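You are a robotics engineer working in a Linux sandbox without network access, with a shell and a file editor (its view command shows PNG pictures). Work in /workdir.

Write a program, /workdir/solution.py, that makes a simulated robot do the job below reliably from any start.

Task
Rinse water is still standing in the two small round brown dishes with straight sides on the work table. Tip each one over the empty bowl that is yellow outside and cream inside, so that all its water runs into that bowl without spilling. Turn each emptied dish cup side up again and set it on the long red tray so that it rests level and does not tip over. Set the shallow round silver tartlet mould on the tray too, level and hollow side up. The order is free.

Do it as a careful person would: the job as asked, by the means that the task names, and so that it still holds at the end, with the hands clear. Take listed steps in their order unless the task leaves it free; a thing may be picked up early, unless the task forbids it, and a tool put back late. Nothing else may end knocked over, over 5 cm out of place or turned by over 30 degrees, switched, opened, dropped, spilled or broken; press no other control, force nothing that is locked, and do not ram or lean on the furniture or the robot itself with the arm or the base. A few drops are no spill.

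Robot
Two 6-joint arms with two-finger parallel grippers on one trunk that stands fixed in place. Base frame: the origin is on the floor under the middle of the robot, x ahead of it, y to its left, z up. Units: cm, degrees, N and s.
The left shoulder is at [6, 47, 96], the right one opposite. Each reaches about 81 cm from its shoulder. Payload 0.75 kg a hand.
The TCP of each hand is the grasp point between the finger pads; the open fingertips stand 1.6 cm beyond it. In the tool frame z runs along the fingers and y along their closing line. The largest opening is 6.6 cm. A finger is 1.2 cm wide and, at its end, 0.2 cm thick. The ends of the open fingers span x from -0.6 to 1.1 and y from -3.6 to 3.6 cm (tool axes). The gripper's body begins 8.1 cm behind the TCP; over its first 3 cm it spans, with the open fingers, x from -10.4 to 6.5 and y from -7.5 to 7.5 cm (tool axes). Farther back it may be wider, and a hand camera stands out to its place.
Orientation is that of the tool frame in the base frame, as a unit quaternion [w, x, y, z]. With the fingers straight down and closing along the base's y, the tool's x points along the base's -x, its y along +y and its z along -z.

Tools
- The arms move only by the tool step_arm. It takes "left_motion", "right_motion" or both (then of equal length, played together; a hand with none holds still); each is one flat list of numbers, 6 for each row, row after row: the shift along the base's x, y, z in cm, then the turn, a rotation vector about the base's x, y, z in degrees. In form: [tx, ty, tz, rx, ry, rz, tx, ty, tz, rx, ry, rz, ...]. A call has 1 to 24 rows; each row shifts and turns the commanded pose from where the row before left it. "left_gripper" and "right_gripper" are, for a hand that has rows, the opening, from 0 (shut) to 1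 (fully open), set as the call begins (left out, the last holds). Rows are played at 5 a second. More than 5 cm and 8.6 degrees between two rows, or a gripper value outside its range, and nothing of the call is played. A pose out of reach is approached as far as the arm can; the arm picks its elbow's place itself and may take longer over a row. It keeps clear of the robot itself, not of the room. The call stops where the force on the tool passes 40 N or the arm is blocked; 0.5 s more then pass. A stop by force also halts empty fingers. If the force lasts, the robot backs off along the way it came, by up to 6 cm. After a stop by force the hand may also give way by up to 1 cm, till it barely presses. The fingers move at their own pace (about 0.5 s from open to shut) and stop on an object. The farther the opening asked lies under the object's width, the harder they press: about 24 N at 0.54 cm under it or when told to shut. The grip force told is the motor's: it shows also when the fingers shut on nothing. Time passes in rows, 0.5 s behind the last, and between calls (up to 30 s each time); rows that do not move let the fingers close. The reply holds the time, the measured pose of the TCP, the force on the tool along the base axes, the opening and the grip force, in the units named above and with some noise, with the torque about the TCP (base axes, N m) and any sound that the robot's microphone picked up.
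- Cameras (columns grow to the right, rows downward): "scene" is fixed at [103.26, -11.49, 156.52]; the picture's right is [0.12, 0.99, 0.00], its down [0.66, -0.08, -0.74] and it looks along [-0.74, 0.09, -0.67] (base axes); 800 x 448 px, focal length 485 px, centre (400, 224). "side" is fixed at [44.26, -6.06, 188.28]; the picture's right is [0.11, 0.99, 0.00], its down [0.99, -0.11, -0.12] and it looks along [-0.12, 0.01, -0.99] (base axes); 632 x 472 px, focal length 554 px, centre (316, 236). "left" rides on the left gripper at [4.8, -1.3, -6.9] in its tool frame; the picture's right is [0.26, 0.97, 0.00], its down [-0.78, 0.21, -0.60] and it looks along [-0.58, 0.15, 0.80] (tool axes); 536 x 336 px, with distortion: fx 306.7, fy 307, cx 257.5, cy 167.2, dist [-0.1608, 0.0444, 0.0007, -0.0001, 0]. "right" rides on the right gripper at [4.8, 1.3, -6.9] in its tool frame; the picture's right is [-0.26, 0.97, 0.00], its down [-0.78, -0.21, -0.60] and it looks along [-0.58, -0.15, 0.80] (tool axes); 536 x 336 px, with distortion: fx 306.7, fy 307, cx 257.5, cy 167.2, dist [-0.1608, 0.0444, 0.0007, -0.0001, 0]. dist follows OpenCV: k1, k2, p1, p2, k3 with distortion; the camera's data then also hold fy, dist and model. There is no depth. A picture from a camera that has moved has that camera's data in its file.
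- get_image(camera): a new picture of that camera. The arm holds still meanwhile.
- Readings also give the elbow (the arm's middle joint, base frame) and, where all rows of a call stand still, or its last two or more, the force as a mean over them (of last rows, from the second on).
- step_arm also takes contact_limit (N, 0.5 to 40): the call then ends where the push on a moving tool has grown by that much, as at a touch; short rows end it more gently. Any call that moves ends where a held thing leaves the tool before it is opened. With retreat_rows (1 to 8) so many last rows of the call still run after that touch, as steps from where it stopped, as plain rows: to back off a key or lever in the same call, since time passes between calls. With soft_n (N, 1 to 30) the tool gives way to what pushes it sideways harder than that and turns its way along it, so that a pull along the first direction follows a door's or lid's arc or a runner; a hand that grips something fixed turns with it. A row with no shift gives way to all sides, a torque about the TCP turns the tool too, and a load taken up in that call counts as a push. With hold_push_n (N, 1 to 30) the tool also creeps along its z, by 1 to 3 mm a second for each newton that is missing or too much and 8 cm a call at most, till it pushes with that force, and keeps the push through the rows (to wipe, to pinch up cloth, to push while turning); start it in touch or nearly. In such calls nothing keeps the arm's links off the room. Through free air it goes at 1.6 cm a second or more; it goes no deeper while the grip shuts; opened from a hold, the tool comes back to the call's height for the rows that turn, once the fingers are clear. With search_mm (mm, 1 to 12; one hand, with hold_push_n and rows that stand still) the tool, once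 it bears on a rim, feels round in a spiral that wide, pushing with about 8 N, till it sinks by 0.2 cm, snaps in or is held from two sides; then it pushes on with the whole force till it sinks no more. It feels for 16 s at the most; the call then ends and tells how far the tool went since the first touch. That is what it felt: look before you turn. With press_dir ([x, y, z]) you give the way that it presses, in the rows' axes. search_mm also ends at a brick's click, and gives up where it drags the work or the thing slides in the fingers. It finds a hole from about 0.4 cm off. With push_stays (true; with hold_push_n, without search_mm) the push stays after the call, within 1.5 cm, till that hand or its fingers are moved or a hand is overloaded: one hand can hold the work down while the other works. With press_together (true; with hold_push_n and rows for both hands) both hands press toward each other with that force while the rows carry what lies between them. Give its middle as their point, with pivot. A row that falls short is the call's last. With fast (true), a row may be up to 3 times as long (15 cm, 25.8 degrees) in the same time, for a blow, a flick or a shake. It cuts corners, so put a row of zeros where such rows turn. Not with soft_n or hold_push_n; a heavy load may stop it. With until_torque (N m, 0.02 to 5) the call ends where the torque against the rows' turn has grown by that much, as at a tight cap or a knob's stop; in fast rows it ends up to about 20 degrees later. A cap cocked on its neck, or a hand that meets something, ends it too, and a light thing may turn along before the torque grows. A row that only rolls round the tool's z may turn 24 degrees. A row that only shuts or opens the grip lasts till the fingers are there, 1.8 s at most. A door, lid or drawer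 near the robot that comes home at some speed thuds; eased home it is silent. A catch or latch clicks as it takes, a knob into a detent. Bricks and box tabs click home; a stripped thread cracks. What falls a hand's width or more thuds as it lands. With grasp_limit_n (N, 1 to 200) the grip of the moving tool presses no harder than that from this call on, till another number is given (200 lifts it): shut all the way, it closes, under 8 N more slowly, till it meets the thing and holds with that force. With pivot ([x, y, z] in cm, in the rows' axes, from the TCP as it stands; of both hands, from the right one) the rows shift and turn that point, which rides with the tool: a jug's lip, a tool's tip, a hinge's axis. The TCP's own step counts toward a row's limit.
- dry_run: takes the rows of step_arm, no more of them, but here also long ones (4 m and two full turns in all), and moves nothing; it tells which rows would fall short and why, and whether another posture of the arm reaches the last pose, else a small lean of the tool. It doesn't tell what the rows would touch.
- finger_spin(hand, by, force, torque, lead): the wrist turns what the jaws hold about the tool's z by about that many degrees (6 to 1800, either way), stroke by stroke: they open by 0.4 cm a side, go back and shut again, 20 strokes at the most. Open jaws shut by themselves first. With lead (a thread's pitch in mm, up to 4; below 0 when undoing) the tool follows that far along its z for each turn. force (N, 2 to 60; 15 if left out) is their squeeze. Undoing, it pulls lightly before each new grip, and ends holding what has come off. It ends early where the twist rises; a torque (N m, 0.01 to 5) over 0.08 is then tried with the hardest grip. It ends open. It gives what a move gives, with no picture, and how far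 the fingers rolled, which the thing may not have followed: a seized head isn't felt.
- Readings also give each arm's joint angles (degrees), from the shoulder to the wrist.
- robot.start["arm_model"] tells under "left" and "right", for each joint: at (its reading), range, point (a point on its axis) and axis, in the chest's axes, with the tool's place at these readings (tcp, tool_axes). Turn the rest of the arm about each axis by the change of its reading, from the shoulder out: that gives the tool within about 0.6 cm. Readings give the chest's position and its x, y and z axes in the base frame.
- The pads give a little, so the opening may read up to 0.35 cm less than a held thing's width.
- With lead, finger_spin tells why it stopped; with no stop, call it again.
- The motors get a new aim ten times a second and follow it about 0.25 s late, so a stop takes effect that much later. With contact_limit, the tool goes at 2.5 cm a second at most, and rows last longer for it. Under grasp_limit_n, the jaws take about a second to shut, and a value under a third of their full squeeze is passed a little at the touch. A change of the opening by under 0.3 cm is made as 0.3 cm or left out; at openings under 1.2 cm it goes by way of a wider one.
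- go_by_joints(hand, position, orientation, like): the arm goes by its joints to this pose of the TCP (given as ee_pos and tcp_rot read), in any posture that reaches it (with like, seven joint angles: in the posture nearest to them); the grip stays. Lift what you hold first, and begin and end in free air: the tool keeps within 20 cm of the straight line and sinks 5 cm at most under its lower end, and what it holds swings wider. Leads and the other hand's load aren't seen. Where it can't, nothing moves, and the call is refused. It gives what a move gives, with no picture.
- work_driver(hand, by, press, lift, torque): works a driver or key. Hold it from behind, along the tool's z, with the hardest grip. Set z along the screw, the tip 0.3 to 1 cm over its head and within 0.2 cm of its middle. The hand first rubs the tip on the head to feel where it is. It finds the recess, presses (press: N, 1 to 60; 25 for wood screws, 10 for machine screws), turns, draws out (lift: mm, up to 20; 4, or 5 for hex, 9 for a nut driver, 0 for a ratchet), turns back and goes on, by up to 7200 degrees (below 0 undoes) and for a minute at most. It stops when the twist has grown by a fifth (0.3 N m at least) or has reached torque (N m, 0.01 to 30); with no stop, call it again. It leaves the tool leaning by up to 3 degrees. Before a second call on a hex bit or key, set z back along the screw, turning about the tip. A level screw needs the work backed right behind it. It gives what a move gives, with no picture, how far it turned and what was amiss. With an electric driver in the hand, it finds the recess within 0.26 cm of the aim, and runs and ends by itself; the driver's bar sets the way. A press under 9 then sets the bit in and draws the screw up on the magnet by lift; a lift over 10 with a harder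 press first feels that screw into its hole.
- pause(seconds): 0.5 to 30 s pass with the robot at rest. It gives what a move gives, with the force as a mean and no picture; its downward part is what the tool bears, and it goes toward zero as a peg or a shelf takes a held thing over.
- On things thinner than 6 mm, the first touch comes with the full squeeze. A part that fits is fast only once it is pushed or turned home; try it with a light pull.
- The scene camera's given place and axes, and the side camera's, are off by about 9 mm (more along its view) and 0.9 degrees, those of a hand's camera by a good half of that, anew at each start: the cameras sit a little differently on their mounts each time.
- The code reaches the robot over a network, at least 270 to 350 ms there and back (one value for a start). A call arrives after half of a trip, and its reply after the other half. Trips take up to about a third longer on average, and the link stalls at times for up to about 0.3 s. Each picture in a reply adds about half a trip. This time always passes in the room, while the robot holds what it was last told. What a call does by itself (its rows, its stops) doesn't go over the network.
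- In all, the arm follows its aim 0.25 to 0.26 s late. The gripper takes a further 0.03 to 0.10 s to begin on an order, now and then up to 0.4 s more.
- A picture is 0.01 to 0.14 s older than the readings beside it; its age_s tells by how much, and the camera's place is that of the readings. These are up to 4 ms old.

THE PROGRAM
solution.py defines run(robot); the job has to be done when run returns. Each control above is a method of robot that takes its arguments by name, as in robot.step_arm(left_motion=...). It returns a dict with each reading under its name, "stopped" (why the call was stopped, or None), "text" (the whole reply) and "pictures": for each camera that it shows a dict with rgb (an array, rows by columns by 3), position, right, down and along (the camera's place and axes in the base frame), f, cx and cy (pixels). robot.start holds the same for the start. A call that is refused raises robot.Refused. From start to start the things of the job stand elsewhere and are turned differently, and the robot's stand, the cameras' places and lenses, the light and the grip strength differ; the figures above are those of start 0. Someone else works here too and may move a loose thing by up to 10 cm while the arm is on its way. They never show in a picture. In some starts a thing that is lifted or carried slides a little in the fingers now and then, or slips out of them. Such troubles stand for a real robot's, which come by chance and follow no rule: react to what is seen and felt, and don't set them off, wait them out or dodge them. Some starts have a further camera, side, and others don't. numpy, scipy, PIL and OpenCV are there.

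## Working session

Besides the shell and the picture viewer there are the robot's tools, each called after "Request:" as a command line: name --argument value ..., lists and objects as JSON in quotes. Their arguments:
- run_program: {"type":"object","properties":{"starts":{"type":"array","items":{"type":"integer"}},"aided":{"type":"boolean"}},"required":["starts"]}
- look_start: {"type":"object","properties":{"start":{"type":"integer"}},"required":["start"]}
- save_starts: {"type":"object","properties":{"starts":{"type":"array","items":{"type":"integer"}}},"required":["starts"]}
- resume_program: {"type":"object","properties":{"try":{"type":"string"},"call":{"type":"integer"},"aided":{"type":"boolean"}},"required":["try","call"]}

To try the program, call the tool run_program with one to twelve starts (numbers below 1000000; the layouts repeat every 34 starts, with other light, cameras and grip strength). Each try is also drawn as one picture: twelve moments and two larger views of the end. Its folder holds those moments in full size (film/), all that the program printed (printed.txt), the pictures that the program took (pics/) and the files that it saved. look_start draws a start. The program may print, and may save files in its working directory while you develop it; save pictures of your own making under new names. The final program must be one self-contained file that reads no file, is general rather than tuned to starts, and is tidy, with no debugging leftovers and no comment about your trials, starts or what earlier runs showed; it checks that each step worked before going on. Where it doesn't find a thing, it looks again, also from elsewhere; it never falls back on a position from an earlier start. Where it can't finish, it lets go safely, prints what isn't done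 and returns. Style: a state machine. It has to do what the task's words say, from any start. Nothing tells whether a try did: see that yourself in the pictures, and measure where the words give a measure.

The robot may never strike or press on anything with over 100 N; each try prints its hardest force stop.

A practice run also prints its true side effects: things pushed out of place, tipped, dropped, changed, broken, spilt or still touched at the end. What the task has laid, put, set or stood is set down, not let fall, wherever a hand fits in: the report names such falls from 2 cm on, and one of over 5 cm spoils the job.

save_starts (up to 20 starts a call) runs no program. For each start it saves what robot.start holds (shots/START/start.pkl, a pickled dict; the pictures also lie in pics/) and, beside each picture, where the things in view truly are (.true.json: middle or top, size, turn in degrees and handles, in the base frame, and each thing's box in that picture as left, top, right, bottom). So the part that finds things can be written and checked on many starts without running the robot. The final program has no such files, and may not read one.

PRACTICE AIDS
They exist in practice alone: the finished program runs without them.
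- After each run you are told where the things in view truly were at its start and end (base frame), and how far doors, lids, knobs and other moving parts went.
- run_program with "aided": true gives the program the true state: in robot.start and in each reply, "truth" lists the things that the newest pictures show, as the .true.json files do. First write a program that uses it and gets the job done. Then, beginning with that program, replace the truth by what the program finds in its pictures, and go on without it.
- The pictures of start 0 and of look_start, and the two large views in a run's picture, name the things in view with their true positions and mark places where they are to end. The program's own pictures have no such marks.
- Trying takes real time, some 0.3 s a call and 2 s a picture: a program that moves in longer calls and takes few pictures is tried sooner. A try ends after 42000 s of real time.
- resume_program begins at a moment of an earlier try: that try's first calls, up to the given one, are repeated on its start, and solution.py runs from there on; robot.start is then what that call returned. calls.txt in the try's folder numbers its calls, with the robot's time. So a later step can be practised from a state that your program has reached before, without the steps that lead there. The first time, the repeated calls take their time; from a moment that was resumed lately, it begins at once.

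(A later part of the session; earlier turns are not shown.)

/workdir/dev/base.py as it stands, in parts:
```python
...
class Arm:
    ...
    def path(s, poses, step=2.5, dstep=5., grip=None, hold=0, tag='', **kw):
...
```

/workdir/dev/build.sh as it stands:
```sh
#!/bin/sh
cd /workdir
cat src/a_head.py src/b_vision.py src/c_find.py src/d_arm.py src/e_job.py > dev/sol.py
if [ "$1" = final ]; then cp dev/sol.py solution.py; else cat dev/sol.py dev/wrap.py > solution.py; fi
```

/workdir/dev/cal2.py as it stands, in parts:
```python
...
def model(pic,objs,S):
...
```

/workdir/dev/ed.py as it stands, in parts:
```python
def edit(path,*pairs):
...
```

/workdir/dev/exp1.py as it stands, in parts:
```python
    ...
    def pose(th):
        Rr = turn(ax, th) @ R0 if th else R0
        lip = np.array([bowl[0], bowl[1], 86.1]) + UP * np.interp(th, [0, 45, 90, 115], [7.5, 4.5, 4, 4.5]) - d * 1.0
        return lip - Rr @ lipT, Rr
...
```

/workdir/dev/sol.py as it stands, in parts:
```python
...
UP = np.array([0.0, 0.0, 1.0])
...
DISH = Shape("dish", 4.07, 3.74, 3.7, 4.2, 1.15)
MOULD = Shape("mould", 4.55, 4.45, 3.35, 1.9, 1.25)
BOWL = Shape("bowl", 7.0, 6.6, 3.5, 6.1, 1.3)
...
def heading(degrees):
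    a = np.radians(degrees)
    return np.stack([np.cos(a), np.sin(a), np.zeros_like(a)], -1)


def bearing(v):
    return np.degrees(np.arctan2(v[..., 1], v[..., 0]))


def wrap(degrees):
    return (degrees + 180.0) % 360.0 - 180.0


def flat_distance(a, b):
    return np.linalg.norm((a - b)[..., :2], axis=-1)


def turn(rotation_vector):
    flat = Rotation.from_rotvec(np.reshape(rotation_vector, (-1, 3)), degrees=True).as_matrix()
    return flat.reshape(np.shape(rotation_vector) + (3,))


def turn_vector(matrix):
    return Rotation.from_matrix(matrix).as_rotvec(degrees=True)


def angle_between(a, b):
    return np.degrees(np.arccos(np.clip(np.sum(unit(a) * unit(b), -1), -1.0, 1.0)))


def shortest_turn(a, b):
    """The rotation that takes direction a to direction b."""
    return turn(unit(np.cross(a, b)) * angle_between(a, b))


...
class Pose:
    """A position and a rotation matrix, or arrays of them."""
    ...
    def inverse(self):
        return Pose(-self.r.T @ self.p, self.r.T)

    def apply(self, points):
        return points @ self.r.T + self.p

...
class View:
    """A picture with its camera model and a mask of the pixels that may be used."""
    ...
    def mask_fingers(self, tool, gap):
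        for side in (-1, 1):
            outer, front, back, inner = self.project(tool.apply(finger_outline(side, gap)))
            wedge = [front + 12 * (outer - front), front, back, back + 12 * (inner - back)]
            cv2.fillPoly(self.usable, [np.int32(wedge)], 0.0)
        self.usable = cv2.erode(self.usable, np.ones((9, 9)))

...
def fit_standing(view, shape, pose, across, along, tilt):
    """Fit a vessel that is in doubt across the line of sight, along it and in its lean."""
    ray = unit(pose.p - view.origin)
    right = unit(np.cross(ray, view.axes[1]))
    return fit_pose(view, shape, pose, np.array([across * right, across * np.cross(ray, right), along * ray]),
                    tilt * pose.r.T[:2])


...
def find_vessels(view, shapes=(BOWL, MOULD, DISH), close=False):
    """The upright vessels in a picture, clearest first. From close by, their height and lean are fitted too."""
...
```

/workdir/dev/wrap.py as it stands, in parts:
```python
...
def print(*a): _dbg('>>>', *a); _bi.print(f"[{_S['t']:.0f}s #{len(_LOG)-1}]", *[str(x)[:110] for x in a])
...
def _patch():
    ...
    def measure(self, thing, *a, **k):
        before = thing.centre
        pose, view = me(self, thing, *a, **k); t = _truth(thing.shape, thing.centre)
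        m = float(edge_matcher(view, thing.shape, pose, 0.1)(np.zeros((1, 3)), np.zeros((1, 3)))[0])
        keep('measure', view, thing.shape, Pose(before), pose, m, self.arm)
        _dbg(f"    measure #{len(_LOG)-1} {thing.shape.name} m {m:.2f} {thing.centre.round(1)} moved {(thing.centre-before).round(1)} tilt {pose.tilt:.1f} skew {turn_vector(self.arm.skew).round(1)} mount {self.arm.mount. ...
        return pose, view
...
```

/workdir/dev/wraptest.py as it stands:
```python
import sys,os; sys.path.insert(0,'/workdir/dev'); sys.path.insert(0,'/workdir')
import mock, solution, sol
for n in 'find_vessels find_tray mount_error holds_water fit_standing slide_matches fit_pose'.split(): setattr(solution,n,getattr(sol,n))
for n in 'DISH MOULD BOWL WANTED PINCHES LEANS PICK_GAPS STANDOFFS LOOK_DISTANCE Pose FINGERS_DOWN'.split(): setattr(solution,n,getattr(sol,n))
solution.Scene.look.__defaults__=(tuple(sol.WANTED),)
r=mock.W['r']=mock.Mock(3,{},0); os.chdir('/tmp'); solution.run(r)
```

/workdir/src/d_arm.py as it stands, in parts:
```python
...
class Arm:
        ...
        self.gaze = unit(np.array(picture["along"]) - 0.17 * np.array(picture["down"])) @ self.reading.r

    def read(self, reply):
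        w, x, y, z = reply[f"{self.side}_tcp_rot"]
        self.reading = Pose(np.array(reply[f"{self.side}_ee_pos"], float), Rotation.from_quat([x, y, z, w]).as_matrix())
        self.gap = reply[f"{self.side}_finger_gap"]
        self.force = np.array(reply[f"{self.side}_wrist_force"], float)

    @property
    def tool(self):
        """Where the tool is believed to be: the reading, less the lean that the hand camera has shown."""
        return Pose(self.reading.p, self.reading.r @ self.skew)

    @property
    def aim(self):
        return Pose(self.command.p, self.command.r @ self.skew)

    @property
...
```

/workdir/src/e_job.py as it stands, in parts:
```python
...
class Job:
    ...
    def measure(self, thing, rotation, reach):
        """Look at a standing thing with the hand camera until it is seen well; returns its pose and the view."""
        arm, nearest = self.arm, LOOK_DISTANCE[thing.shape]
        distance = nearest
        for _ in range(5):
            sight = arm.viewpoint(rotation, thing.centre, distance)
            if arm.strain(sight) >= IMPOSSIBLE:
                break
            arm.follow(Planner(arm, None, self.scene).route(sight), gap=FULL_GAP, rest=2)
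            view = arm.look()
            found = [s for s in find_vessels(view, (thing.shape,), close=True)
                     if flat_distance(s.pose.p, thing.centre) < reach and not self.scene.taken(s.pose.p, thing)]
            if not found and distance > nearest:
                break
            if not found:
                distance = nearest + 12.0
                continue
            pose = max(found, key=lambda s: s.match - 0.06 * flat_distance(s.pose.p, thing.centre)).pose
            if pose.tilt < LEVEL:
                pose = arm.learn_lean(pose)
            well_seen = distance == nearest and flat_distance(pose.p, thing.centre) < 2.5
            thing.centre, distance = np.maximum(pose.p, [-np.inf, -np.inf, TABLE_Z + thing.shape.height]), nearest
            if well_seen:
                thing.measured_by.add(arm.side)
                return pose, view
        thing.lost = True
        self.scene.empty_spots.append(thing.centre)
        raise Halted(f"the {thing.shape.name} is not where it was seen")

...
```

```bash
cd /workdir && export OMP_NUM_THREADS=1 OPENBLAS_NUM_THREADS=1; cat > dev/leandata.py <<'E'
import sys,pickle,glob,numpy as np
sys.path.insert(0,'dev')
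from sol import *
def rd(o,s):
    w,x,y,z=o[s+'_tcp_rot']; return Pose(np.array(o[s+'_ee_pos'],float),Rotation.from_quat([x,y,z,w]).as_matrix())
out=[]
for run in sorted(glob.glob('runs/01[0-9]_*')):
    log=pickle.load(open(run+'/log.pkl','rb')); fits=pickle.load(open(run+'/fits.pkl','rb'))
    for side in('left','right'):
        seq=[]
        for f in fits:
            if f['side']!=side or f['kind'] not in('measure','fit_standing'): continue
            if run.endswith('013_start309') and f['call']>100: continue
            i=f['call']
            while side+'_ee_pos' not in log[i][2]: i-=1
            o=log[i][2]; R=rd(o,side); raw=R@Pose(*f['tool']).inverse()@Pose(*f['pose'])
            t=f['truth']
            if t and t['tilt']>2: continue
            err=raw.p-{'dish':2.1,'mould':.95,'bowl':3.05}[f['shape']]*UP-t['centre'] if t else None
            seq.append(dict(kind=f['kind'],shape=f['shape'],state=f['state'],q=np.array(o[side+'_joint angles']),R=R.r,p=R.p,lean=turn_vector(shortest_turn(raw.axis,UP))[:2],err=err,pt=raw.p))
        out.append(dict(run=run,side=side,seq=seq,model=log[0][2]['arm_model'][side]))
pickle.dump(out,open('dev/lean.pkl','wb'))
print(out[0]['model'])
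for o in out[-8:]:
    print(o['run'],o['side'])
    for s in o['seq']:
        if s['kind']=='measure': print('   ',s['shape'],s['state'],s['lean'].round(1),s['q'].round().astype(int),None if s['err'] is None else s['err'].round(1))
E
python dev/leandata.py
```

```text
{'at': [50.09, 7.57, 0.0, 71.56, -0.02, 101.54, 49.96], 'range': [[-175.0, 175.0], [-104.0, 70.0], [0.0, 0.0], [2.0, 178.0], [-175.0, 175.0], [-105.0, 126.0], [-175.0, 175.0]], 'point': [[6.0, 47.0, -4.8], [6.0, 47.0, 0.0], [6.0, 47.0, 0.0], [12.32, 39.44, 28.95], [24.92, 24.37, 32.73], [31.22, 16.84, 34.61], [31.15, 16.94, 24.14]], 'axis': [[0.0, 0.0, -1.0], [0.7671, 0.6415, 0.0], [0.0, 0.0, 0.0], [0.7671, 0.6415, 0.0], [-0.63, 0.7533, -0.1886], [0.7671, 0.6416, 0.0003], [0.0072, -0.0092, 0.9999]], 'slides': [False, False, False, False, False, False, False], 'tcp': [31.09, 17.02, 14.64], 'tool_axes': [[-1.0, 0.0014, 0.0064], [0.0014, 1.0, 0.0092], [-0.0064, 0.0092, -0.9999]]}
runs/013_start336 left
    mould approach [-1.1  3.2] [ -2 -11   0 131  20  40  45] [0.6 0.5 0.6]
    mould approach [1.  3.6] [  9  -4   0 125 -14  39 -52] [ 0.4 -0.6  0.7]
    mould inspect [1.7 3.3] [ 25  15   0 103   1  39 -87] [ 0.4 -0.7  0.8]
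    bowl sight_bowl [2.6 1.2] [ 69   3   0 104 -16  55  25] [-0.8 -1.6  0.5]
    dish approach [1.7 1.5] [ 58 -11   0 134 -26  43  54] [-0.7 -1.5  0.4]
    dish inspect [2.5 2.8] [ 38  25   0  88   3  46 -14] [ 0.2 -0.7  0.9]
runs/013_start336 right
    bowl sight_bowl [-1.1  2.6] [ 62  -4   0 109  -5  53   4] [0.  0.9 1.1]
    dish approach [-0.2  3.9] [ 37 -12   0 134 -22  41  40] [0.2 0.9 0.6]
    dish inspect [-1.2  3.8] [ 38  24   0  88   2  45 -14] [0.2 0.6 0.6]
runs/013_start337 left
    mould approach [-1.9 -2.8] [  2   5   0 113  16  42  52] [-0.5 -0.5 -1.2]
    mould inspect [-4.2 -1.8] [32 28  0 78 -2 53 92] [-0.2  1.3 -1. ]
    bowl sight_bowl [-4.8 -0.6] [ 61   2   0 113 -18  39  20] [ 1.1  2.  -1.6]
    dish approach [-4.8  0.9] [ 55   2   0 123 -35  39  58] [ 1.5  1.9 -0.1]
    dish inspect [-3.5 -2.6] [ 33  31   0  83   4  38 -22] [-0.1  0.6 -1.3]
runs/013_start337 right
    bowl sight_bowl [0.9 4.9] [ 61   2   0 111 -14  37  18] [-0.3  1.3  0.5]
    dish approach [2.2 3.4] [ 47  -8   0 137 -46  40  77] [0.3 1.7 1. ]
    dish inspect [2.5 3.9] [ 31  26   0  92  13  30 -30] [-0.6  0.8  0.2]
runs/013_start338 left
    mould approach [-2.1  2.7] [ 10 -25   0 143  27  50  14] [ 0.   0.3 -0.4]
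    mould approach [-2.8  2.5] [ 16 -26   0 144  21  44  33] [ 0.2  0.2 -0.2]
    mould inspect [-3.6  3.3] [ 42  26   0  80 -11  51 107] [ 0.7 -0.5  0.2]
runs/013_start338 right
    bowl sight_bowl [2.6 0.5] [ 42 -16   0 131  21  38 -43] [-0.7 -1.2 -1.8]
    dish approach [2.9 1.3] [ 57  31   0  80  13  41 -32] [-0.2 -1.  -1.1]
    dish inspect [ 3.2 -0.2] [ 37  22   0  97   6  34 -19] [-0.3 -0.4 -1. ]
    dish approach [3.9 2.4] [ 56 -13   0 135 -20  47  47] [ 1.1 -1.4 -0.1]
    dish inspect [ 3.3 -0.2] [ 29  16   0 100  -2  44 -11] [-0.1 -0.6 -0.7]
runs/013_start339 left
    mould approach [-0.4 -1. ] [ 18  -8   0 127  24  44  33] [-0.4 -0.1 -0.5]
    mould approach [-1.5 -0.2] [ 24 -10   0 132 -24  43 -31] [ 0.   0.7 -0.5]
    mould inspect [-0.2 -0.3] [  20   23    0   89    5   46 -103] [-0.2  0.1 -0.7]
    bowl sight_bowl [-2.  -1.1] [ 62   0   0 115 -14  36  20] [ 0.3  0.8 -0.8]
    dish approach [-2.3  1. ] [ 55   0   0 125 -36  36  60] [ 0.7  0.6 -0.3]
    dish inspect [-1.6 -1.1] [ 32  29   0  87  10  36 -26] [-0.3  0.4 -0.4]
runs/013_start339 right
    bowl sight_bowl [-0.1 -3.1] [ 62   1   0 113 -15  36  20] [-0.  -1.6 -0.6]
    dish approach [-3.4 -2.4] [ 16   5   0 120  39  47 -90] [ 0.6 -0.2  0.7]
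    dish inspect [-2.5 -1.9] [ 31  25   0  93   9  31 -16] [ 0.3 -0.9 -0.1]
```

```bash
cd /workdir && export OMP_NUM_THREADS=1 OPENBLAS_NUM_THREADS=1; cat > dev/leanfit.py <<'E'
import sys,pickle,numpy as np
sys.path.insert(0,'dev')
from sol import *
D=pickle.load(open('dev/lean.pkl','rb'))
def axes(model,q):
    T=Pose(np.zeros(3)); A=[];P=[]
    for j in (0,1,3,4,5,6):
        a,p=np.array(model['axis'][j]),np.array(model['point'][j])
        A.append(T.r@a); P.append(T.apply(p)+[0,0,96])
        T=T@Pose(p,turn(a*(q[j]-model['at'][j])))@Pose(-p)
    return np.array(A),np.array(P),T
def report(name,e):
    e=np.linalg.norm(e,axis=1); print(f'{name:28} n {len(e)} rms {np.sqrt((e**2).mean()):.2f} p95 {np.percentile(e,95):.1f} max {e.max():.1f}')
def simple(frame,gain):
    E=[]
    for o in D:
        x=np.zeros(3); first=True
        for s in o['seq']:
            if s['kind']!='measure': continue
            F=frame(s,o); e=np.r_[s['lean']-(F@x)[:2],0]
            if not first: E.append(e[:2])
            x=x+gain*F.T@e; first=False
    return np.array(E)
sh=lambda o:np.array([6,47*(1 if o['side']=='left' else -1),96.])
for g in (0,.5,.65,.8):
    report(f'tool {g}',simple(lambda s,o:s['R'],g)); report(f'base {g}',simple(lambda s,o:np.eye(3),g)); report(f'plane {g}',simple(lambda s,o:turn(-s['q'][0]*np.sign(sh(o)[1])*UP),g))
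    report(f'tcpplane {g}',simple(lambda s,o:turn(bearing(s['p']-sh(o))*UP),g))
def kal(H,sig,noise):
    E=[]
    for o in D:
        x=np.zeros(len(sig)); P=np.diag(np.array(sig)**2.); first=True
        for s in o['seq']:
            if s['kind']!='measure': continue
            h=H(s,o)[:2]; e=s['lean']-h@x
            if not first: E.append(e)
            K=P@h.T@np.linalg.inv(h@P@h.T+noise**2*np.eye(2)); x=x+K@e; P=P-K@h@P; first=False
    return np.array(E)
for n in (.5,1):
    report(f'joints {n}',kal(lambda s,o:axes(o['model'],s['q'])[0].T,[1.5]*6,n))
    report(f'joints+tool {n}',kal(lambda s,o:np.c_[axes(o['model'],s['q'])[0].T,s['R']],[1.5]*6+[.5]*3,n))
    report(f'plane+tool {n}',kal(lambda s,o:np.c_[turn(bearing(s['p']-sh(o))*UP),s['R']],[2.]*3+[1.]*3,n))
E
python dev/leanfit.py
```

```text
tool 0                       n 301 rms 2.96 p95 4.9 max 8.0
base 0                       n 301 rms 2.96 p95 4.9 max 8.0
plane 0                      n 301 rms 2.96 p95 4.9 max 8.0
tcpplane 0                   n 301 rms 2.96 p95 4.9 max 8.0
tool 0.5                     n 301 rms 2.18 p95 4.0 max 5.5
base 0.5                     n 301 rms 1.76 p95 3.1 max 5.3
plane 0.5                    n 301 rms 1.66 p95 2.9 max 4.9
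tcpplane 0.5                 n 301 rms 1.61 p95 2.9 max 4.3
tool 0.65                    n 301 rms 2.19 p95 4.1 max 5.9
base 0.65                    n 301 rms 1.69 p95 3.0 max 4.8
plane 0.65                   n 301 rms 1.58 p95 2.8 max 5.2
tcpplane 0.65                n 301 rms 1.51 p95 2.6 max 4.2
tool 0.8                     n 301 rms 2.28 p95 4.2 max 6.3
base 0.8                     n 301 rms 1.70 p95 3.0 max 4.5
plane 0.8                    n 301 rms 1.59 p95 3.0 max 5.7
tcpplane 0.8                 n 301 rms 1.50 p95 2.7 max 4.4
joints 0.5                   n 301 rms 1.30 p95 2.3 max 4.2
joints+tool 0.5              n 301 rms 1.28 p95 2.3 max 4.5
plane+tool 0.5               n 301 rms 1.40 p95 2.6 max 4.6
joints 1                     n 301 rms 1.42 p95 2.7 max 4.1
joints+tool 1                n 301 rms 1.40 p95 2.7 max 4.3
plane+tool 1                 n 301 rms 1.40 p95 2.6 max 4.3
```

```bash
cd /workdir && export OMP_NUM_THREADS=1 OPENBLAS_NUM_THREADS=1; grep -n "skew" src/*.py dev/wrap.py dev/mock.py | cut -c1-170; cat dev/evalclose.py
```

```text
src/d_arm.py:27:        self.skew = np.eye(3)
src/d_arm.py:44:        return Pose(self.reading.p, self.reading.r @ self.skew)
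src/d_arm.py:48:        return Pose(self.command.p, self.command.r @ self.skew)
src/d_arm.py:66:        self.skew = self.reading.r.T @ turn(0.65 * turn_vector(shortest_turn(pose.axis, UP))) @ before.r
src/d_arm.py:91:            path = stack([self.command] + [Pose(w.p, w.r @ self.skew.T) for w in waypoints])
dev/wrap.py:77:        _dbg(f"    measure #{len(_LOG)-1} {thing.shape.name} m {m:.2f} {thing.centre.round(1)} moved {(thing.centre-before).round(1)} tilt {pose.tilt:.1f} 
# re-run the close-up finder on every hand picture taken in a measuring state of logged runs
import sys, pickle, numpy as np
sys.path.insert(0,'dev')
from sol import *
NM={'dish':'ramekin','mould':'tartlet mould','bowl':'yellow prep bowl'}
for run in sys.argv[1:]:
    log=pickle.load(open(run+'/log.pkl','rb')); line=run[-7:]
    for i,(n,k,o,tag) in enumerate(log):
        if 'left_tcp_rot' in o: rd=o
        if n=='get_image' and k['camera'] in('left','right') and tag in('sight_bowl','approach','inspect','search'):
            c=k['camera']; pic=o['pictures'][c]; v=View(pic)
            w,x,y,z=rd[c+'_tcp_rot']; tool=Pose(np.array(rd[c+'_ee_pos'],float),Rotation.from_quat([x,y,z,w]).as_matrix())
            v.mask_fingers(tool,rd[c+'_finger_gap'])
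            shapes=(BOWL,) if tag=='sight_bowl' else (MOULD,DISH)
            F=find_vessels(v,shapes,close=True); T=o.get('truth') or []
            s=''
            for f in F:
                cc=[flat_distance(np.array(t['centre']),f.pose.p) for t in T if t['name']==NM[f.shape.name]]
                d=min(cc) if cc else 99
                s+=f' {f.shape.name[0]}{f.match:.1f}'+('' if d<3.5 else f'!FALSE({d:.0f})')
            line+=f' | #{i}{tag[0]}:'+(s or ' NONE')
    print(line,flush=True)
```

```bash
cd /workdir && export OMP_NUM_THREADS=1 OPENBLAS_NUM_THREADS=1; cat > /tmp/e2.py <<'E'
import sys; sys.path.insert(0,'dev')
from ed import edit
edit('src/d_arm.py',
'''        self.skew = np.eye(3)
''','''        self.lean = np.zeros(3)
''',
('''    @property
    def tool(self):''','''        return Pose(self.command.p, self.command.r @ self.skew)
'''),
'''    def swing(self, point):
        """How the arm's plane is turned when the tool is at this point."""
        return turn(bearing(point - self.shoulder) * UP)

    def leaned(self, pose, sign=1.0):
        """A pose of the motors with the lean that the hand camera has shown; that lean turns with the arm's plane."""
        return Pose(pose.p, turn(sign * self.swing(pose.p) @ self.lean) @ pose.r)

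    @property
    def tool(self):
        return self.leaned(self.reading)

    @property
    def aim(self):
        return self.leaned(self.command)
''',
'''        self.skew = self.reading.r.T @ turn(0.65 * turn_vector(shortest_turn(pose.axis, UP))) @ before.r
''','''        self.lean = self.lean + 0.75 * turn_vector(shortest_turn(pose.axis, UP)) @ self.swing(before.p)
''',
'''[Pose(w.p, w.r @ self.skew.T) for w in waypoints]''','''[self.leaned(waypoint, -1.0) for waypoint in waypoints]''')
edit('dev/wrap.py','turn_vector(self.arm.skew).round(1)','self.arm.lean.round(1)')
E
cat dev/ed.py; python /tmp/e2.py && sh dev/build.sh && sed -n 38,80p src/d_arm.py
cat > dev/evallean.py <<'E'
# close-up finder under an injected lean error about the TCP
import sys,pickle,glob,numpy as np,time
sys.path.insert(0,'dev')
import sol
from sol import *
ang=float(sys.argv[1]); rng=np.random.default_rng(1); variant=sys.argv[2]
fs=sol.fit_standing
if variant=='twice':
    def g(view,shape,pose,a,b,c):
        p,m=fs(view,shape,pose,a,b,c)
        return fs(view,shape,p,a,b,c) if m>0.9 else (p,m)
    sol.fit_standing=g
if variant=='wide': sol.fit_standing=lambda v,s,p,a,b,c:fs(v,s,p,0.8,1.6,5.0)
res={}; t0=time.time(); n=0
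for run in sorted(glob.glob('runs/013_*'))+sorted(glob.glob('runs/012_*'))[:6]:
    log=pickle.load(open(run+'/log.pkl','rb'))
    for f in pickle.load(open(run+'/fits.pkl','rb')):
        if f['kind']!='measure' or (run.endswith('309') and f['call']>100): continue
        tool=Pose(*f['tool']); ref=Pose(*f['pose']); shape={'dish':DISH,'mould':MOULD,'bowl':BOWL}[f['shape']]
        i=f['call']
        while f['side']+'_ee_pos' not in log[i][2]: i-=1
        w,x,y,z=log[i][2][f['side']+'_tcp_rot']; R=Pose(tool.p,Rotation.from_quat([x,y,z,w]).as_matrix())
        pic=log[f['call']][2]['pictures'][f['side']]; v=View(pic)
        # put the logged mount offset back, then the final lean, then the injected one
        old=Pose(tool.p,f['axes'].T@v.axes@R.r); C=tool@old.inverse()
        T=Pose(tool.p,turn(ang*heading(rng.uniform(0,360)))@shortest_turn(ref.axis,UP))@Pose(-tool.p)
        v.origin,v.axes=(T@C).apply(f['origin']),f['axes']@(T@C).r.T; v.mask_fingers(T@tool,f['gap']); want=T@ref
        F=[s for s in find_vessels(v,(shape,),close=True) if flat_distance(s.pose.p,want.p)<12]; n+=1
        r=res.setdefault(shape.name,[])
        if not F: r.append((99,99)); continue
        s=max(F,key=lambda s:s.match-0.06*flat_distance(s.pose.p,want.p)); r.append((np.linalg.norm(s.pose.p-want.p),angle_between(s.pose.axis,want.axis)))
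for k,r in res.items():
    r=np.array(r); print(variant,ang,k,len(r),'none',(r[:,0]==99).sum(),'bad',((r[:,0]>1.2)&(r[:,0]<99)|((r[:,1]>4)&(r[:,1]<99))).sum(),'median',np.median(r,0).round(2))
print('s per look',round((time.time()-t0)/n,2))
E
(python dev/evallean.py 4 now; python dev/evallean.py 8 now) > /tmp/o1 2>&1 & (python dev/evallean.py 8 twice) > /tmp/o2 2>&1; wait; cat /tmp/o1 /tmp/o2
```

```text
def edit(path,*pairs):
    p='/workdir/'+path; s=open(p).read()
    for a,b in zip(pairs[::2],pairs[1::2]):
        if isinstance(a,tuple):
            i=s.index(a[0]); j=s.index(a[1],i); s=s[:i]+b+s[j:]
        else:
            assert s.count(a)==1,(path,s.count(a),a); s=s.replace(a,b)
    open(p,'w').write(s)
        self.gap = reply[f"{self.side}_finger_gap"]
        self.force = np.array(reply[f"{self.side}_wrist_force"], float)

    def swing(self, point):
        """How the arm's plane is turned when the tool is at this point."""
        return turn(bearing(point - self.shoulder) * UP)

    def leaned(self, pose, sign=1.0):
        """A pose of the motors with the lean that the hand camera has shown; that lean turns with the arm's plane."""
        return Pose(pose.p, turn(sign * self.swing(pose.p) @ self.lean) @ pose.r)

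    @property
    def tool(self):
        return self.leaned(self.reading)

    @property
    def aim(self):
        return self.leaned(self.command)
        return Pose(self.command.p, self.command.r @ self.skew)

    @property
    def home(self):
        """A pose beside the table's work area, out of the cameras' and the other arm's way."""
        yaw = 45.0 * np.sign(self.shoulder[1])
        return upright(self.shoulder + 25 * heading(yaw) + 12 * UP, yaw) @ FINGERS_DOWN

    @property
    def parked(self):
        return np.linalg.norm(self.tool.p - self.home.p) < 5.0

    def sag(self, points):
        return np.interp(flat_distance(points, self.shoulder), *SAG)

    def learn_lean(self, pose):
        """Take most of a level vessel's seeming lean for the hand's own; returns the vessel's pose seen anew."""
        before = self.tool
        self.lean = self.lean + 0.75 * turn_vector(shortest_turn(pose.axis, UP)) @ self.swing(before.p)
        return self.tool @ before.inverse() @ pose

    def strain(self, poses):
        """How near tool poses bring the arm to its reach, its joint stops and a straight wrist."""
        z = poses.axis
        span = poses.p - self.hand * z - self.shoulder
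now 4.0 mould 42 none 0 bad 0 median [0.03 0.55]
now 4.0 bowl 30 none 0 bad 1 median [0.01 0.12]
now 4.0 dish 72 none 0 bad 0 median [0.01 0.13]
s per look 0.96
now 8.0 mould 42 none 0 bad 2 median [0.06 1.24]
now 8.0 bowl 30 none 0 bad 3 median [0.02 0.28]
now 8.0 dish 72 none 0 bad 5 median [0.02 0.28]
s per look 0.94
twice 8.0 mould 42 none 0 bad 1 median [0.02 0.35]
twice 8.0 bowl 30 none 0 bad 0 median [0.02 0.09]
twice 8.0 dish 72 none 1 bad 2 median [0.01 0.06]
s per look 1.57
```

```bash
cd /workdir && export OMP_NUM_THREADS=1 OPENBLAS_NUM_THREADS=1; cat > /tmp/e3.py <<'E'
import sys; sys.path.insert(0,'dev')
from ed import edit
edit('src/d_arm.py','''        return Pose(self.command.p, self.command.r @ self.skew)
''','')
edit('src/e_job.py','''            pose = max(found, key=lambda s: s.match - 0.06 * flat_distance(s.pose.p, thing.centre)).pose
''','''            best = max(found, key=lambda s: s.match - 0.06 * flat_distance(s.pose.p, thing.centre))
            pose, _ = fit_standing(view, thing.shape, best.pose, 0.6, 1.3, 3.5)
''')
edit('dev/evallean.py','''want.p)); r.append''','''want.p))
        if variant=='refit': s.pose=fs(v,shape,s.pose,0.6,1.3,3.5)[0]
        r.append''')
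E
python /tmp/e3.py; sh dev/build.sh; (python dev/evallean.py 8 refit) > /tmp/o1 2>&1 & (python dev/evallean.py 3 refit) > /tmp/o2 2>&1; wait; cat /tmp/o1 /tmp/o2
```

```text
refit 8.0 mould 42 none 0 bad 1 median [0.02 0.34]
refit 8.0 bowl 30 none 0 bad 0 median [0.02 0.08]
refit 8.0 dish 72 none 0 bad 3 median [0.01 0.07]
s per look 1.07
refit 3.0 mould 42 none 0 bad 0 median [0.01 0.26]
refit 3.0 bowl 30 none 0 bad 0 median [0.01 0.08]
refit 3.0 dish 72 none 0 bad 0 median [0.01 0.06]
s per look 1.08
```

```bash
cd /workdir && export OMP_NUM_THREADS=1 OPENBLAS_NUM_THREADS=1; sh dev/build.sh && python dev/wraptest.py | tail -2 && timeout 550 python dev/mock.py "{'stop':1,'move':1,'slide':1}" 'range(0,8)' 2>&1 | tail -30; rm -rf src_v5; cp -r src src_v5
```

```text
[0s #-1] (side camera hidden)
[202s #121] Done: both dishes are emptied and on the tray with the mould.
0 OK t 209 calls 136 pics 59 least -1.9 cpu 1 ['MOVE bowl', 'SLIDE'] 
1 OK t 203 calls 132 pics 56 least -1.9 cpu 1 ['MOVE bowl', 'SLIDE'] 
2 OK t 245 calls 162 pics 69 least -0.6 cpu 2 ['SLIDE'] lift: the dish has slid to the fingertips
3 OK t 265 calls 171 pics 73 least -0.6 cpu 2 ['STOP', 'MOVE bowl', 'SLIDE'] over_bowl: the dish has slid to the fingertips
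4 OK t 306 calls 199 pics 82 least -0.6 cpu 2 ['SLIDE', 'STOPh'] pour: the dish has slid to the fingertips | pour: force
5 OK t 311 calls 198 pics 82 least -0.5 cpu 2 ['MOVE dish', 'SLIDE', 'STOPh'] over_bowl: the dish has slid to the fingertips | pour: force
6 OK t 297 calls 191 pics 77 least -0.5 cpu 2 ['SLIDE', 'MOVE dish', 'STOPh'] over_bowl: the dish has slid to the fingertips | pour: force
7 OK t 213 calls 138 pics 60 least -0.5 cpu 1 ['SLIDE'] 
```

Request:
run_program --starts '[309,411,415,418,419,420,422,423,424,425,432,435]' --aided true

```text
start 309: the program ran to its end; ended at 244 s after 134 calls; force stops 0; side effects: none; picture: runs/014_start309/film.png
truly, at the start (base frame, cm): ramekin middle [36.0, 16.2, 82.1], turned 102.0 degrees; yellow prep bowl middle [35.5, -6.8, 83.1], turned -97.0 degrees; serving tray middle [54.0, 3.5, 81.4], turned 180.0 degrees; ramekin middle [35.0, -23.7, 82.1], turned 29.0 degrees; tartlet mould middle [39.4, 43.1, 81.0], turned -98.0 degrees
truly, at the end (base frame, cm): ramekin middle [53.8, 9.8, 82.5], turned 78.0 degrees; yellow prep bowl middle [35.4, -7.2, 83.1], turned -102.0 degrees; serving tray middle [54.0, 3.5, 81.4], turned -180.0 degrees; ramekin middle [53.5, -9.1, 82.5], turned 54.0 degrees; tartlet mould middle [53.0, 22.7, 81.4], turned -64.0 degrees
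truly, parts that move: pepper mill crank turns from 0 (shut) to 360 (open) degrees: -0 at the start, -0 to -0 on the way, -0 at the end; cherry stoner plunger slides from 0 (shut) to 34 (open) mm: -0 at the start, -0 to -0 on the way, -0 at the end; dial turns from 0 (shut) to 355 (open) degrees: 0 at the start, 0 to 0 on the way, 0 at the end; nutcracker lever turns from 0 (shut) to 75 (open) degrees: -0 at the start, -0 to -0 on the way, -0 at the end
[241s #133] Done: both dishes are emptied and on the tray with the mould.

start 411: the program ran to its end; ended at 233 s after 134 calls; force stops 0; side effects: none; picture: runs/014_start411/film.png
truly, at the start (base frame, cm): ramekin middle [36.0, 16.2, 82.1], turned 102.0 degrees; yellow prep bowl middle [35.5, -6.8, 83.1], turned -97.0 degrees; serving tray middle [54.0, 3.5, 81.4], turned 180.0 degrees; ramekin middle [35.0, -23.7, 82.1], turned 29.0 degrees; tartlet mould middle [39.4, 43.1, 81.0], turned -98.0 degrees
truly, at the end (base frame, cm): ramekin middle [53.3, 5.1, 82.5], turned 73.0 degrees; yellow prep bowl middle [35.1, -7.4, 83.1], turned -104.0 degrees; serving tray middle [53.9, 3.6, 81.4], turned -180.0 degrees; ramekin middle [53.5, -9.7, 82.5], turned 54.0 degrees; tartlet mould middle [53.8, 16.9, 81.4], turned -96.0 degrees
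truly, parts that move: pepper mill crank turns from 0 (shut) to 360 (open) degrees: -0 at the start, -0 to -0 on the way, -0 at the end; cherry stoner plunger slides from 0 (shut) to 34 (open) mm: -0 at the start, -0 to -0 on the way, -0 at the end; dial turns from 0 (shut) to 355 (open) degrees: 0 at the start, 0 to 0 on the way, 0 at the end; nutcracker lever turns from 0 (shut) to 75 (open) degrees: -0 at the start, -0 to -0 on the way, -0 at the end
[230s #133] Done: both dishes are emptied and on the tray with the mould.

start 415: the program ran to its end; ended at 295 s after 162 calls; force stops 0; side effects: none; picture: runs/014_start415/film.png
truly, at the start (base frame, cm): ramekin middle [41.6, 18.5, 82.1], turned -14.0 degrees; yellow prep bowl middle [41.0, -5.0, 83.1], turned 90.0 degrees; serving tray middle [59.0, -1.5, 81.4], turned -180.0 degrees; ramekin middle [41.7, -37.5, 82.1], turned 3.0 degrees; tartlet mould middle [55.8, 34.9, 81.0], turned 2.0 degrees
truly, at the end (base frame, cm): ramekin middle [56.6, 6.2, 82.5], turned -50.0 degrees; yellow prep bowl middle [41.0, -5.0, 83.1], turned 90.0 degrees; serving tray middle [58.8, -1.3, 81.4], turned -180.0 degrees; ramekin middle [58.8, -10.4, 82.5], turned 65.0 degrees; tartlet mould middle [58.5, 17.5, 81.4], turned -10.0 degrees
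truly, parts that move: pepper mill crank turns from 0 (shut) to 360 (open) degrees: -0 at the start, -0 to -0 on the way, -0 at the end; cherry stoner plunger slides from 0 (shut) to 34 (open) mm: -0 at the start, -0 to -0 on the way, -0 at the end; dial turns from 0 (shut) to 355 (open) degrees: 0 at the start, 0 to 0 on the way, 0 at the end; salad spinner basket turns from 0 (shut) to 360 (open) degrees: -0 at the start, -0 to -0 on the way, -0 at the end; nutcracker lever turns from 0 (shut) to 75 (open) degrees: -0 at the start, -0 to -0 on the way, -0 at the end
[20s #10] line_up: the mould has left its place
[292s #161] Done: both dishes are emptied and on the tray with the mould.

start 418: the program ran to its end; ended at 235 s after 127 calls; force stops 0; side effects: none; picture: runs/014_start418/film.png
truly, at the start (base frame, cm): ramekin middle [34.8, 18.2, 82.1], turned 2.0 degrees; yellow prep bowl middle [35.8, -3.9, 83.1], turned -94.0 degrees; serving tray middle [54.0, 3.5, 81.4], turned 180.0 degrees; ramekin middle [41.2, -30.5, 82.1], turned 61.0 degrees; tartlet mould middle [38.2, 38.6, 81.0], turned 32.0 degrees
truly, at the end (base frame, cm): ramekin middle [54.1, 8.3, 82.5], turned -14.0 degrees; yellow prep bowl middle [35.8, -3.9, 83.1], turned -94.0 degrees; serving tray middle [54.0, 3.5, 81.4], turned -180.0 degrees; ramekin middle [54.6, -9.1, 82.5], turned 108.0 degrees; tartlet mould middle [52.6, 20.9, 81.4], turned 59.0 degrees
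truly, parts that move: pepper mill crank turns from 0 (shut) to 360 (open) degrees: -0 at the start, -0 to -0 on the way, -0 at the end; cherry stoner plunger slides from 0 (shut) to 34 (open) mm: -0 at the start, -0 to -0 on the way, -0 at the end; dial turns from 0 (shut) to 355 (open) degrees: 0 at the start, 0 to 0 on the way, 0 at the end; nutcracker lever turns from 0 (shut) to 75 (open) degrees: -0 at the start, -0 to -0 on the way, -0 at the end
[0s #-1] (side camera hidden)
[233s #126] Done: both dishes are emptied and on the tray with the mould.

start 419: the program ran to its end; ended at 268 s after 144 calls; force stops 0; side effects: something was spilt; picture: runs/014_start419/film.png
truly, at the start (base frame, cm): ramekin middle [37.2, 17.2, 82.1], turned -53.0 degrees; yellow prep bowl middle [36.0, -5.0, 83.1], turned 90.0 degrees; serving tray middle [54.0, -1.5, 81.4], turned 180.0 degrees; ramekin middle [41.0, -34.8, 82.1], turned 66.0 degrees; tartlet mould middle [53.8, 38.4, 81.0], turned -83.0 degrees
truly, at the end (base frame, cm): ramekin middle [53.8, -9.5, 82.5], turned -62.0 degrees; yellow prep bowl middle [36.0, -5.0, 83.1], turned 90.0 degrees; serving tray middle [54.0, -1.5, 81.4], turned -180.0 degrees; ramekin middle [54.1, -20.1, 82.5], turned 114.0 degrees; tartlet mould middle [54.0, 17.9, 81.4], turned -70.0 degrees
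truly, parts that move: pepper mill crank turns from 0 (shut) to 360 (open) degrees: -0 at the start, -0 to -0 on the way, -0 at the end; cherry stoner plunger slides from 0 (shut) to 34 (open) mm: -0 at the start, -0 to -0 on the way, -0 at the end; dial turns from 0 (shut) to 355 (open) degrees: 0 at the start, 0 to 0 on the way, 0 at the end; nutcracker lever turns from 0 (shut) to 75 (open) degrees: -0 at the start, -0 to -0 on the way, -0 at the end
[0s #-1] (side camera hidden)
[92s #54] over_bowl: stopped in row 5 (left hand): the held thing left the tool; the commanded pose is now the measured 
[266s #143] Done: both dishes are emptied and on the tray with the mould.

start 420: the program ran to its end; ended at 261 s after 145 calls; force stops 0; side effects: spilled 4 ml or g; something was spilt; picture: runs/014_start420/film.png
truly, at the start (base frame, cm): ramekin middle [36.0, 17.3, 82.1], turned 24.0 degrees; yellow prep bowl middle [35.5, 0.6, 83.1], turned 178.0 degrees; serving tray middle [54.0, -1.5, 81.4], turned 180.0 degrees; ramekin middle [34.0, -17.8, 82.1], turned 30.0 degrees; tartlet mould middle [48.0, 31.8, 81.0], turned -113.0 degrees
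truly, at the end (base frame, cm): ramekin middle [53.1, 3.0, 82.5], turned -9.0 degrees; yellow prep bowl middle [35.5, 0.6, 83.1], turned 178.0 degrees; serving tray middle [54.0, -1.5, 81.4], turned -180.0 degrees; ramekin middle [54.4, -8.0, 82.5], turned -39.0 degrees; tartlet mould middle [52.6, 15.3, 81.4], turned -174.0 degrees
truly, parts that move: pepper mill crank turns from 0 (shut) to 360 (open) degrees: -0 at the start, -0 to -0 on the way, -0 at the end; cherry stoner plunger slides from 0 (shut) to 34 (open) mm: -0 at the start, -0 to -0 on the way, -0 at the end; dial turns from 0 (shut) to 355 (open) degrees: 0 at the start, 0 to 0 on the way, 0 at the end; nutcracker lever turns from 0 (shut) to 75 (open) degrees: -0 at the start, -0 to -0 on the way, -0 at the end
[0s #-1] (side camera hidden)
[171s #99] over_bowl: stopped in row 7 (right hand): the held thing left the tool; the commanded pose is now the measured
[259s #144] Done: both dishes are emptied and on the tray with the mould.

start 422: the program ran to its end; ended at 238 s after 127 calls; force stops 0; side effects: none; picture: runs/014_start422/film.png
truly, at the start (base frame, cm): ramekin middle [35.3, 28.9, 82.1], turned -107.0 degrees; yellow prep bowl middle [36.0, 0.0, 83.1], turned 90.0 degrees; serving tray middle [54.0, 3.5, 81.4], turned -180.0 degrees; ramekin middle [42.9, -29.9, 82.1], turned 144.0 degrees; tartlet mould middle [47.6, 42.8, 81.0], turned -39.0 degrees; cherry stoner plunger middle [71.0, 26.0, 96.8], slid to -0.0 (shut 0.0, open 3.4); pepper mill crank middle [65.0, 46.6, 95.5], turned to -0.0 degrees (shut 0.0, open 360.0)
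truly, at the end (base frame, cm): ramekin middle [54.4, 9.8, 82.5], turned -151.0 degrees; yellow prep bowl middle [36.0, 0.0, 83.1], turned 90.0 degrees; serving tray middle [53.8, 3.7, 81.4], turned -180.0 degrees; ramekin middle [53.7, -9.1, 82.5], turned -173.0 degrees; tartlet mould middle [53.6, 22.6, 81.4], turned -14.0 degrees
truly, parts that move: cherry stoner plunger slides from 0 (shut) to 34 (open) mm: -0 at the start, -0 to -0 on the way, -0 at the end; pepper mill crank turns from 0 (shut) to 360 (open) degrees: -0 at the start, -0 to -0 on the way, -0 at the end; dial turns from 0 (shut) to 355 (open) degrees: 0 at the start, 0 to 0 on the way, 0 at the end; nutcracker lever turns from 0 (shut) to 75 (open) degrees: -0 at the start, -0 to -0 on the way, -0 at the end
[0s #-1] (side camera hidden)
[236s #126] Done: both dishes are emptied and on the tray with the mould.

start 423: the program ran to its end; ended at 253 s after 142 calls; force stops 0; side effects: none; picture: runs/014_start423/film.png
truly, at the start (base frame, cm): ramekin middle [34.2, 12.5, 82.1], turned -74.0 degrees; yellow prep bowl middle [36.0, -5.0, 83.1], turned 90.0 degrees; serving tray middle [54.0, -1.5, 81.4], turned -180.0 degrees; ramekin middle [45.7, -33.5, 82.1], turned 153.0 degrees; tartlet mould middle [49.4, 32.6, 81.0], turned 44.0 degrees
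truly, at the end (base frame, cm): ramekin middle [53.9, 4.3, 82.5], turned -97.0 degrees; yellow prep bowl middle [36.0, -5.0, 83.1], turned 90.0 degrees; serving tray middle [53.8, -1.3, 81.4], turned -180.0 degrees; ramekin middle [53.8, -9.2, 82.5], turned 149.0 degrees; tartlet mould middle [53.3, 16.9, 81.4], turned 1.0 degrees
truly, parts that move: pepper mill crank turns from 0 (shut) to 360 (open) degrees: -0 at the start, -0 to -0 on the way, -0 at the end; cherry stoner plunger slides from 0 (shut) to 34 (open) mm: -0 at the start, -0 to -0 on the way, -0 at the end; dial turns from 0 (shut) to 355 (open) degrees: 0 at the start, 0 to 0 on the way, 0 at the end; nutcracker lever turns from 0 (shut) to 75 (open) degrees: -0 at the start, -0 to -0 on the way, -0 at the end; coffee mill crank turns from 0 (shut) to 360 (open) degrees: -0 at the start, -0 to -0 on the way, -0 at the end
[250s #141] Done: both dishes are emptied and on the tray with the mould.

start 424: the program ran to its end; ended at 242 s after 140 calls; force stops 0; side effects: none; picture: runs/014_start424/film.png
truly, at the start (base frame, cm): ramekin middle [33.6, 19.9, 82.1], turned -16.0 degrees; yellow prep bowl middle [36.0, -5.0, 83.1], turned 90.0 degrees; serving tray middle [54.0, -1.5, 81.4], turned 180.0 degrees; ramekin middle [36.2, -28.2, 82.1], turned -93.0 degrees; tartlet mould middle [50.7, 40.8, 81.0], turned 147.0 degrees; cherry stoner plunger middle [71.0, 21.0, 96.8], slid to -0.0 (shut 0.0, open 3.4); pepper mill crank middle [65.0, 41.6, 95.5], turned to -0.0 degrees (shut 0.0, open 360.0)
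truly, at the end (base frame, cm): ramekin middle [52.9, 4.0, 82.5], turned -47.0 degrees; yellow prep bowl middle [36.0, -5.0, 83.1], turned 90.0 degrees; serving tray middle [54.0, -1.5, 81.4], turned -180.0 degrees; ramekin middle [53.5, -8.6, 82.5], turned -63.0 degrees; tartlet mould middle [53.1, 16.1, 81.4], turned 108.0 degrees
truly, parts that move: cherry stoner plunger slides from 0 (shut) to 34 (open) mm: -0 at the start, -0 to -0 on the way, -0 at the end; pepper mill crank turns from 0 (shut) to 360 (open) degrees: -0 at the start, -0 to -0 on the way, -0 at the end; dial turns from 0 (shut) to 355 (open) degrees: 0 at the start, 0 to 0 on the way, 0 at the end; nutcracker lever turns from 0 (shut) to 75 (open) degrees: -0 at the start, -0 to -0 on the way, -0 at the end
[240s #139] Done: both dishes are emptied and on the tray with the mould.

start 425: the program ran to its end; ended at 289 s after 168 calls; force stops 1, the hardest at 40 N; side effects: none; picture: runs/014_start425/film.png
truly, at the start (base frame, cm): ramekin middle [33.5, 17.6, 82.1], turned 174.0 degrees; yellow prep bowl middle [36.0, 0.0, 83.1], turned 90.0 degrees; serving tray middle [54.0, 3.5, 81.4], turned 180.0 degrees; ramekin middle [35.6, -31.1, 82.1], turned -34.0 degrees; tartlet mould middle [41.2, 38.8, 81.0], turned 3.0 degrees
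truly, at the end (base frame, cm): ramekin middle [54.0, 8.7, 82.5], turned 158.0 degrees; yellow prep bowl middle [36.0, 0.0, 83.1], turned 90.0 degrees; serving tray middle [53.8, 3.7, 81.4], turned -180.0 degrees; ramekin middle [54.2, -8.4, 82.5], turned 8.0 degrees; tartlet mould middle [52.9, 21.1, 81.4], turned 6.0 degrees
truly, parts that move: pepper mill crank turns from 0 (shut) to 360 (open) degrees: -0 at the start, -0 to -0 on the way, -0 at the end; cherry stoner plunger slides from 0 (shut) to 34 (open) mm: -0 at the start, -0 to -0 on the way, -0 at the end; dial turns from 0 (shut) to 355 (open) degrees: 0 at the start, 0 to 0 on the way, 0 at the end; nutcracker lever turns from 0 (shut) to 75 (open) degrees: -0 at the start, -0 to -0 on the way, -0 at the end
[19s #10] line_up: the mould has left its place
[47s #27] grasp: stopped in row 1 (left hand): the force on the tool passed its limit at 40 N (the readings are from aft
[287s #167] Done: both dishes are emptied and on the tray with the mould.

start 432: the program ran to its end; ended at 301 s after 168 calls; force stops 0; side effects: spilled 16 ml or g; something was spilt; picture: runs/014_start432/film.png
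truly, at the start (base frame, cm): ramekin middle [34.2, 9.8, 82.1], turned 122.0 degrees; yellow prep bowl middle [35.6, -5.4, 83.1], turned -90.0 degrees; serving tray middle [54.0, -1.5, 81.4], turned 180.0 degrees; ramekin middle [48.6, -33.8, 82.1], turned -62.0 degrees; tartlet mould middle [41.3, 35.1, 81.0], turned -48.0 degrees
truly, at the end (base frame, cm): ramekin middle [55.0, -9.4, 82.5], turned 96.0 degrees; yellow prep bowl middle [35.6, -5.4, 83.1], turned -90.0 degrees; serving tray middle [54.6, -1.4, 81.4], turned -178.0 degrees; ramekin middle [53.3, -19.4, 82.5], turned 15.0 degrees; tartlet mould middle [54.1, 16.5, 81.4], turned -16.0 degrees
truly, parts that move: pepper mill crank turns from 0 (shut) to 360 (open) degrees: -0 at the start, -0 to -0 on the way, -0 at the end; cherry stoner plunger slides from 0 (shut) to 34 (open) mm: -0 at the start, -0 to -0 on the way, -0 at the end; dial turns from 0 (shut) to 355 (open) degrees: 0 at the start, 0 to 0 on the way, 0 at the end; nutcracker lever turns from 0 (shut) to 75 (open) degrees: -0 at the start, -0 to -0 on the way, -0 at the end
[165s #97] toward_bowl: stopped in row 10 (right hand): the held thing left the tool; the commanded pose is now the measu
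[188s #108] approach: the dish is not where it was seen
[212s #118] line_up: the dish has left its place
[298s #167] Done: both dishes are emptied and on the tray with the mould.

start 435: the program ran to its end; ended at 280 s after 147 calls; force stops 0; side effects: none; picture: runs/014_start435/film.png
truly, at the start (base frame, cm): ramekin middle [34.7, 12.3, 82.1], turned 19.0 degrees; yellow prep bowl middle [36.0, -5.0, 83.1], turned 90.0 degrees; serving tray middle [54.0, -1.5, 81.4], turned -180.0 degrees; ramekin middle [46.1, -35.3, 82.1], turned 53.0 degrees; tartlet mould middle [44.8, 32.7, 81.0], turned 75.0 degrees; cherry stoner plunger middle [71.0, 21.0, 96.8], slid to -0.0 (shut 0.0, open 3.4); pepper mill crank middle [65.0, 41.6, 95.5], turned to -0.0 degrees (shut 0.0, open 360.0)
truly, at the end (base frame, cm): ramekin middle [54.6, -10.9, 82.5], turned -18.0 degrees; yellow prep bowl middle [36.0, -5.0, 83.1], turned 90.0 degrees; serving tray middle [53.7, -1.2, 81.4], turned -180.0 degrees; ramekin middle [53.4, -0.7, 82.5], turned 50.0 degrees; tartlet mould middle [53.8, 15.3, 81.4], turned 28.0 degrees
truly, parts that move: cherry stoner plunger slides from 0 (shut) to 34 (open) mm: -0 at the start, -0 to -0 on the way, -0 at the end; pepper mill crank turns from 0 (shut) to 360 (open) degrees: -0 at the start, -0 to -0 on the way, -0 at the end; dial turns from 0 (shut) to 355 (open) degrees: 0 at the start, 0 to 0 on the way, 0 at the end; nutcracker lever turns from 0 (shut) to 75 (open) degrees: -0 at the start, -0 to -0 on the way, -0 at the end
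[0s #-1] (side camera hidden)
[97s #54] over_bowl: stopped in row 4 (right hand): the held thing left the tool; the commanded pose is now the measured
[278s #146] Done: both dishes are emptied and on the tray with the mould.
```

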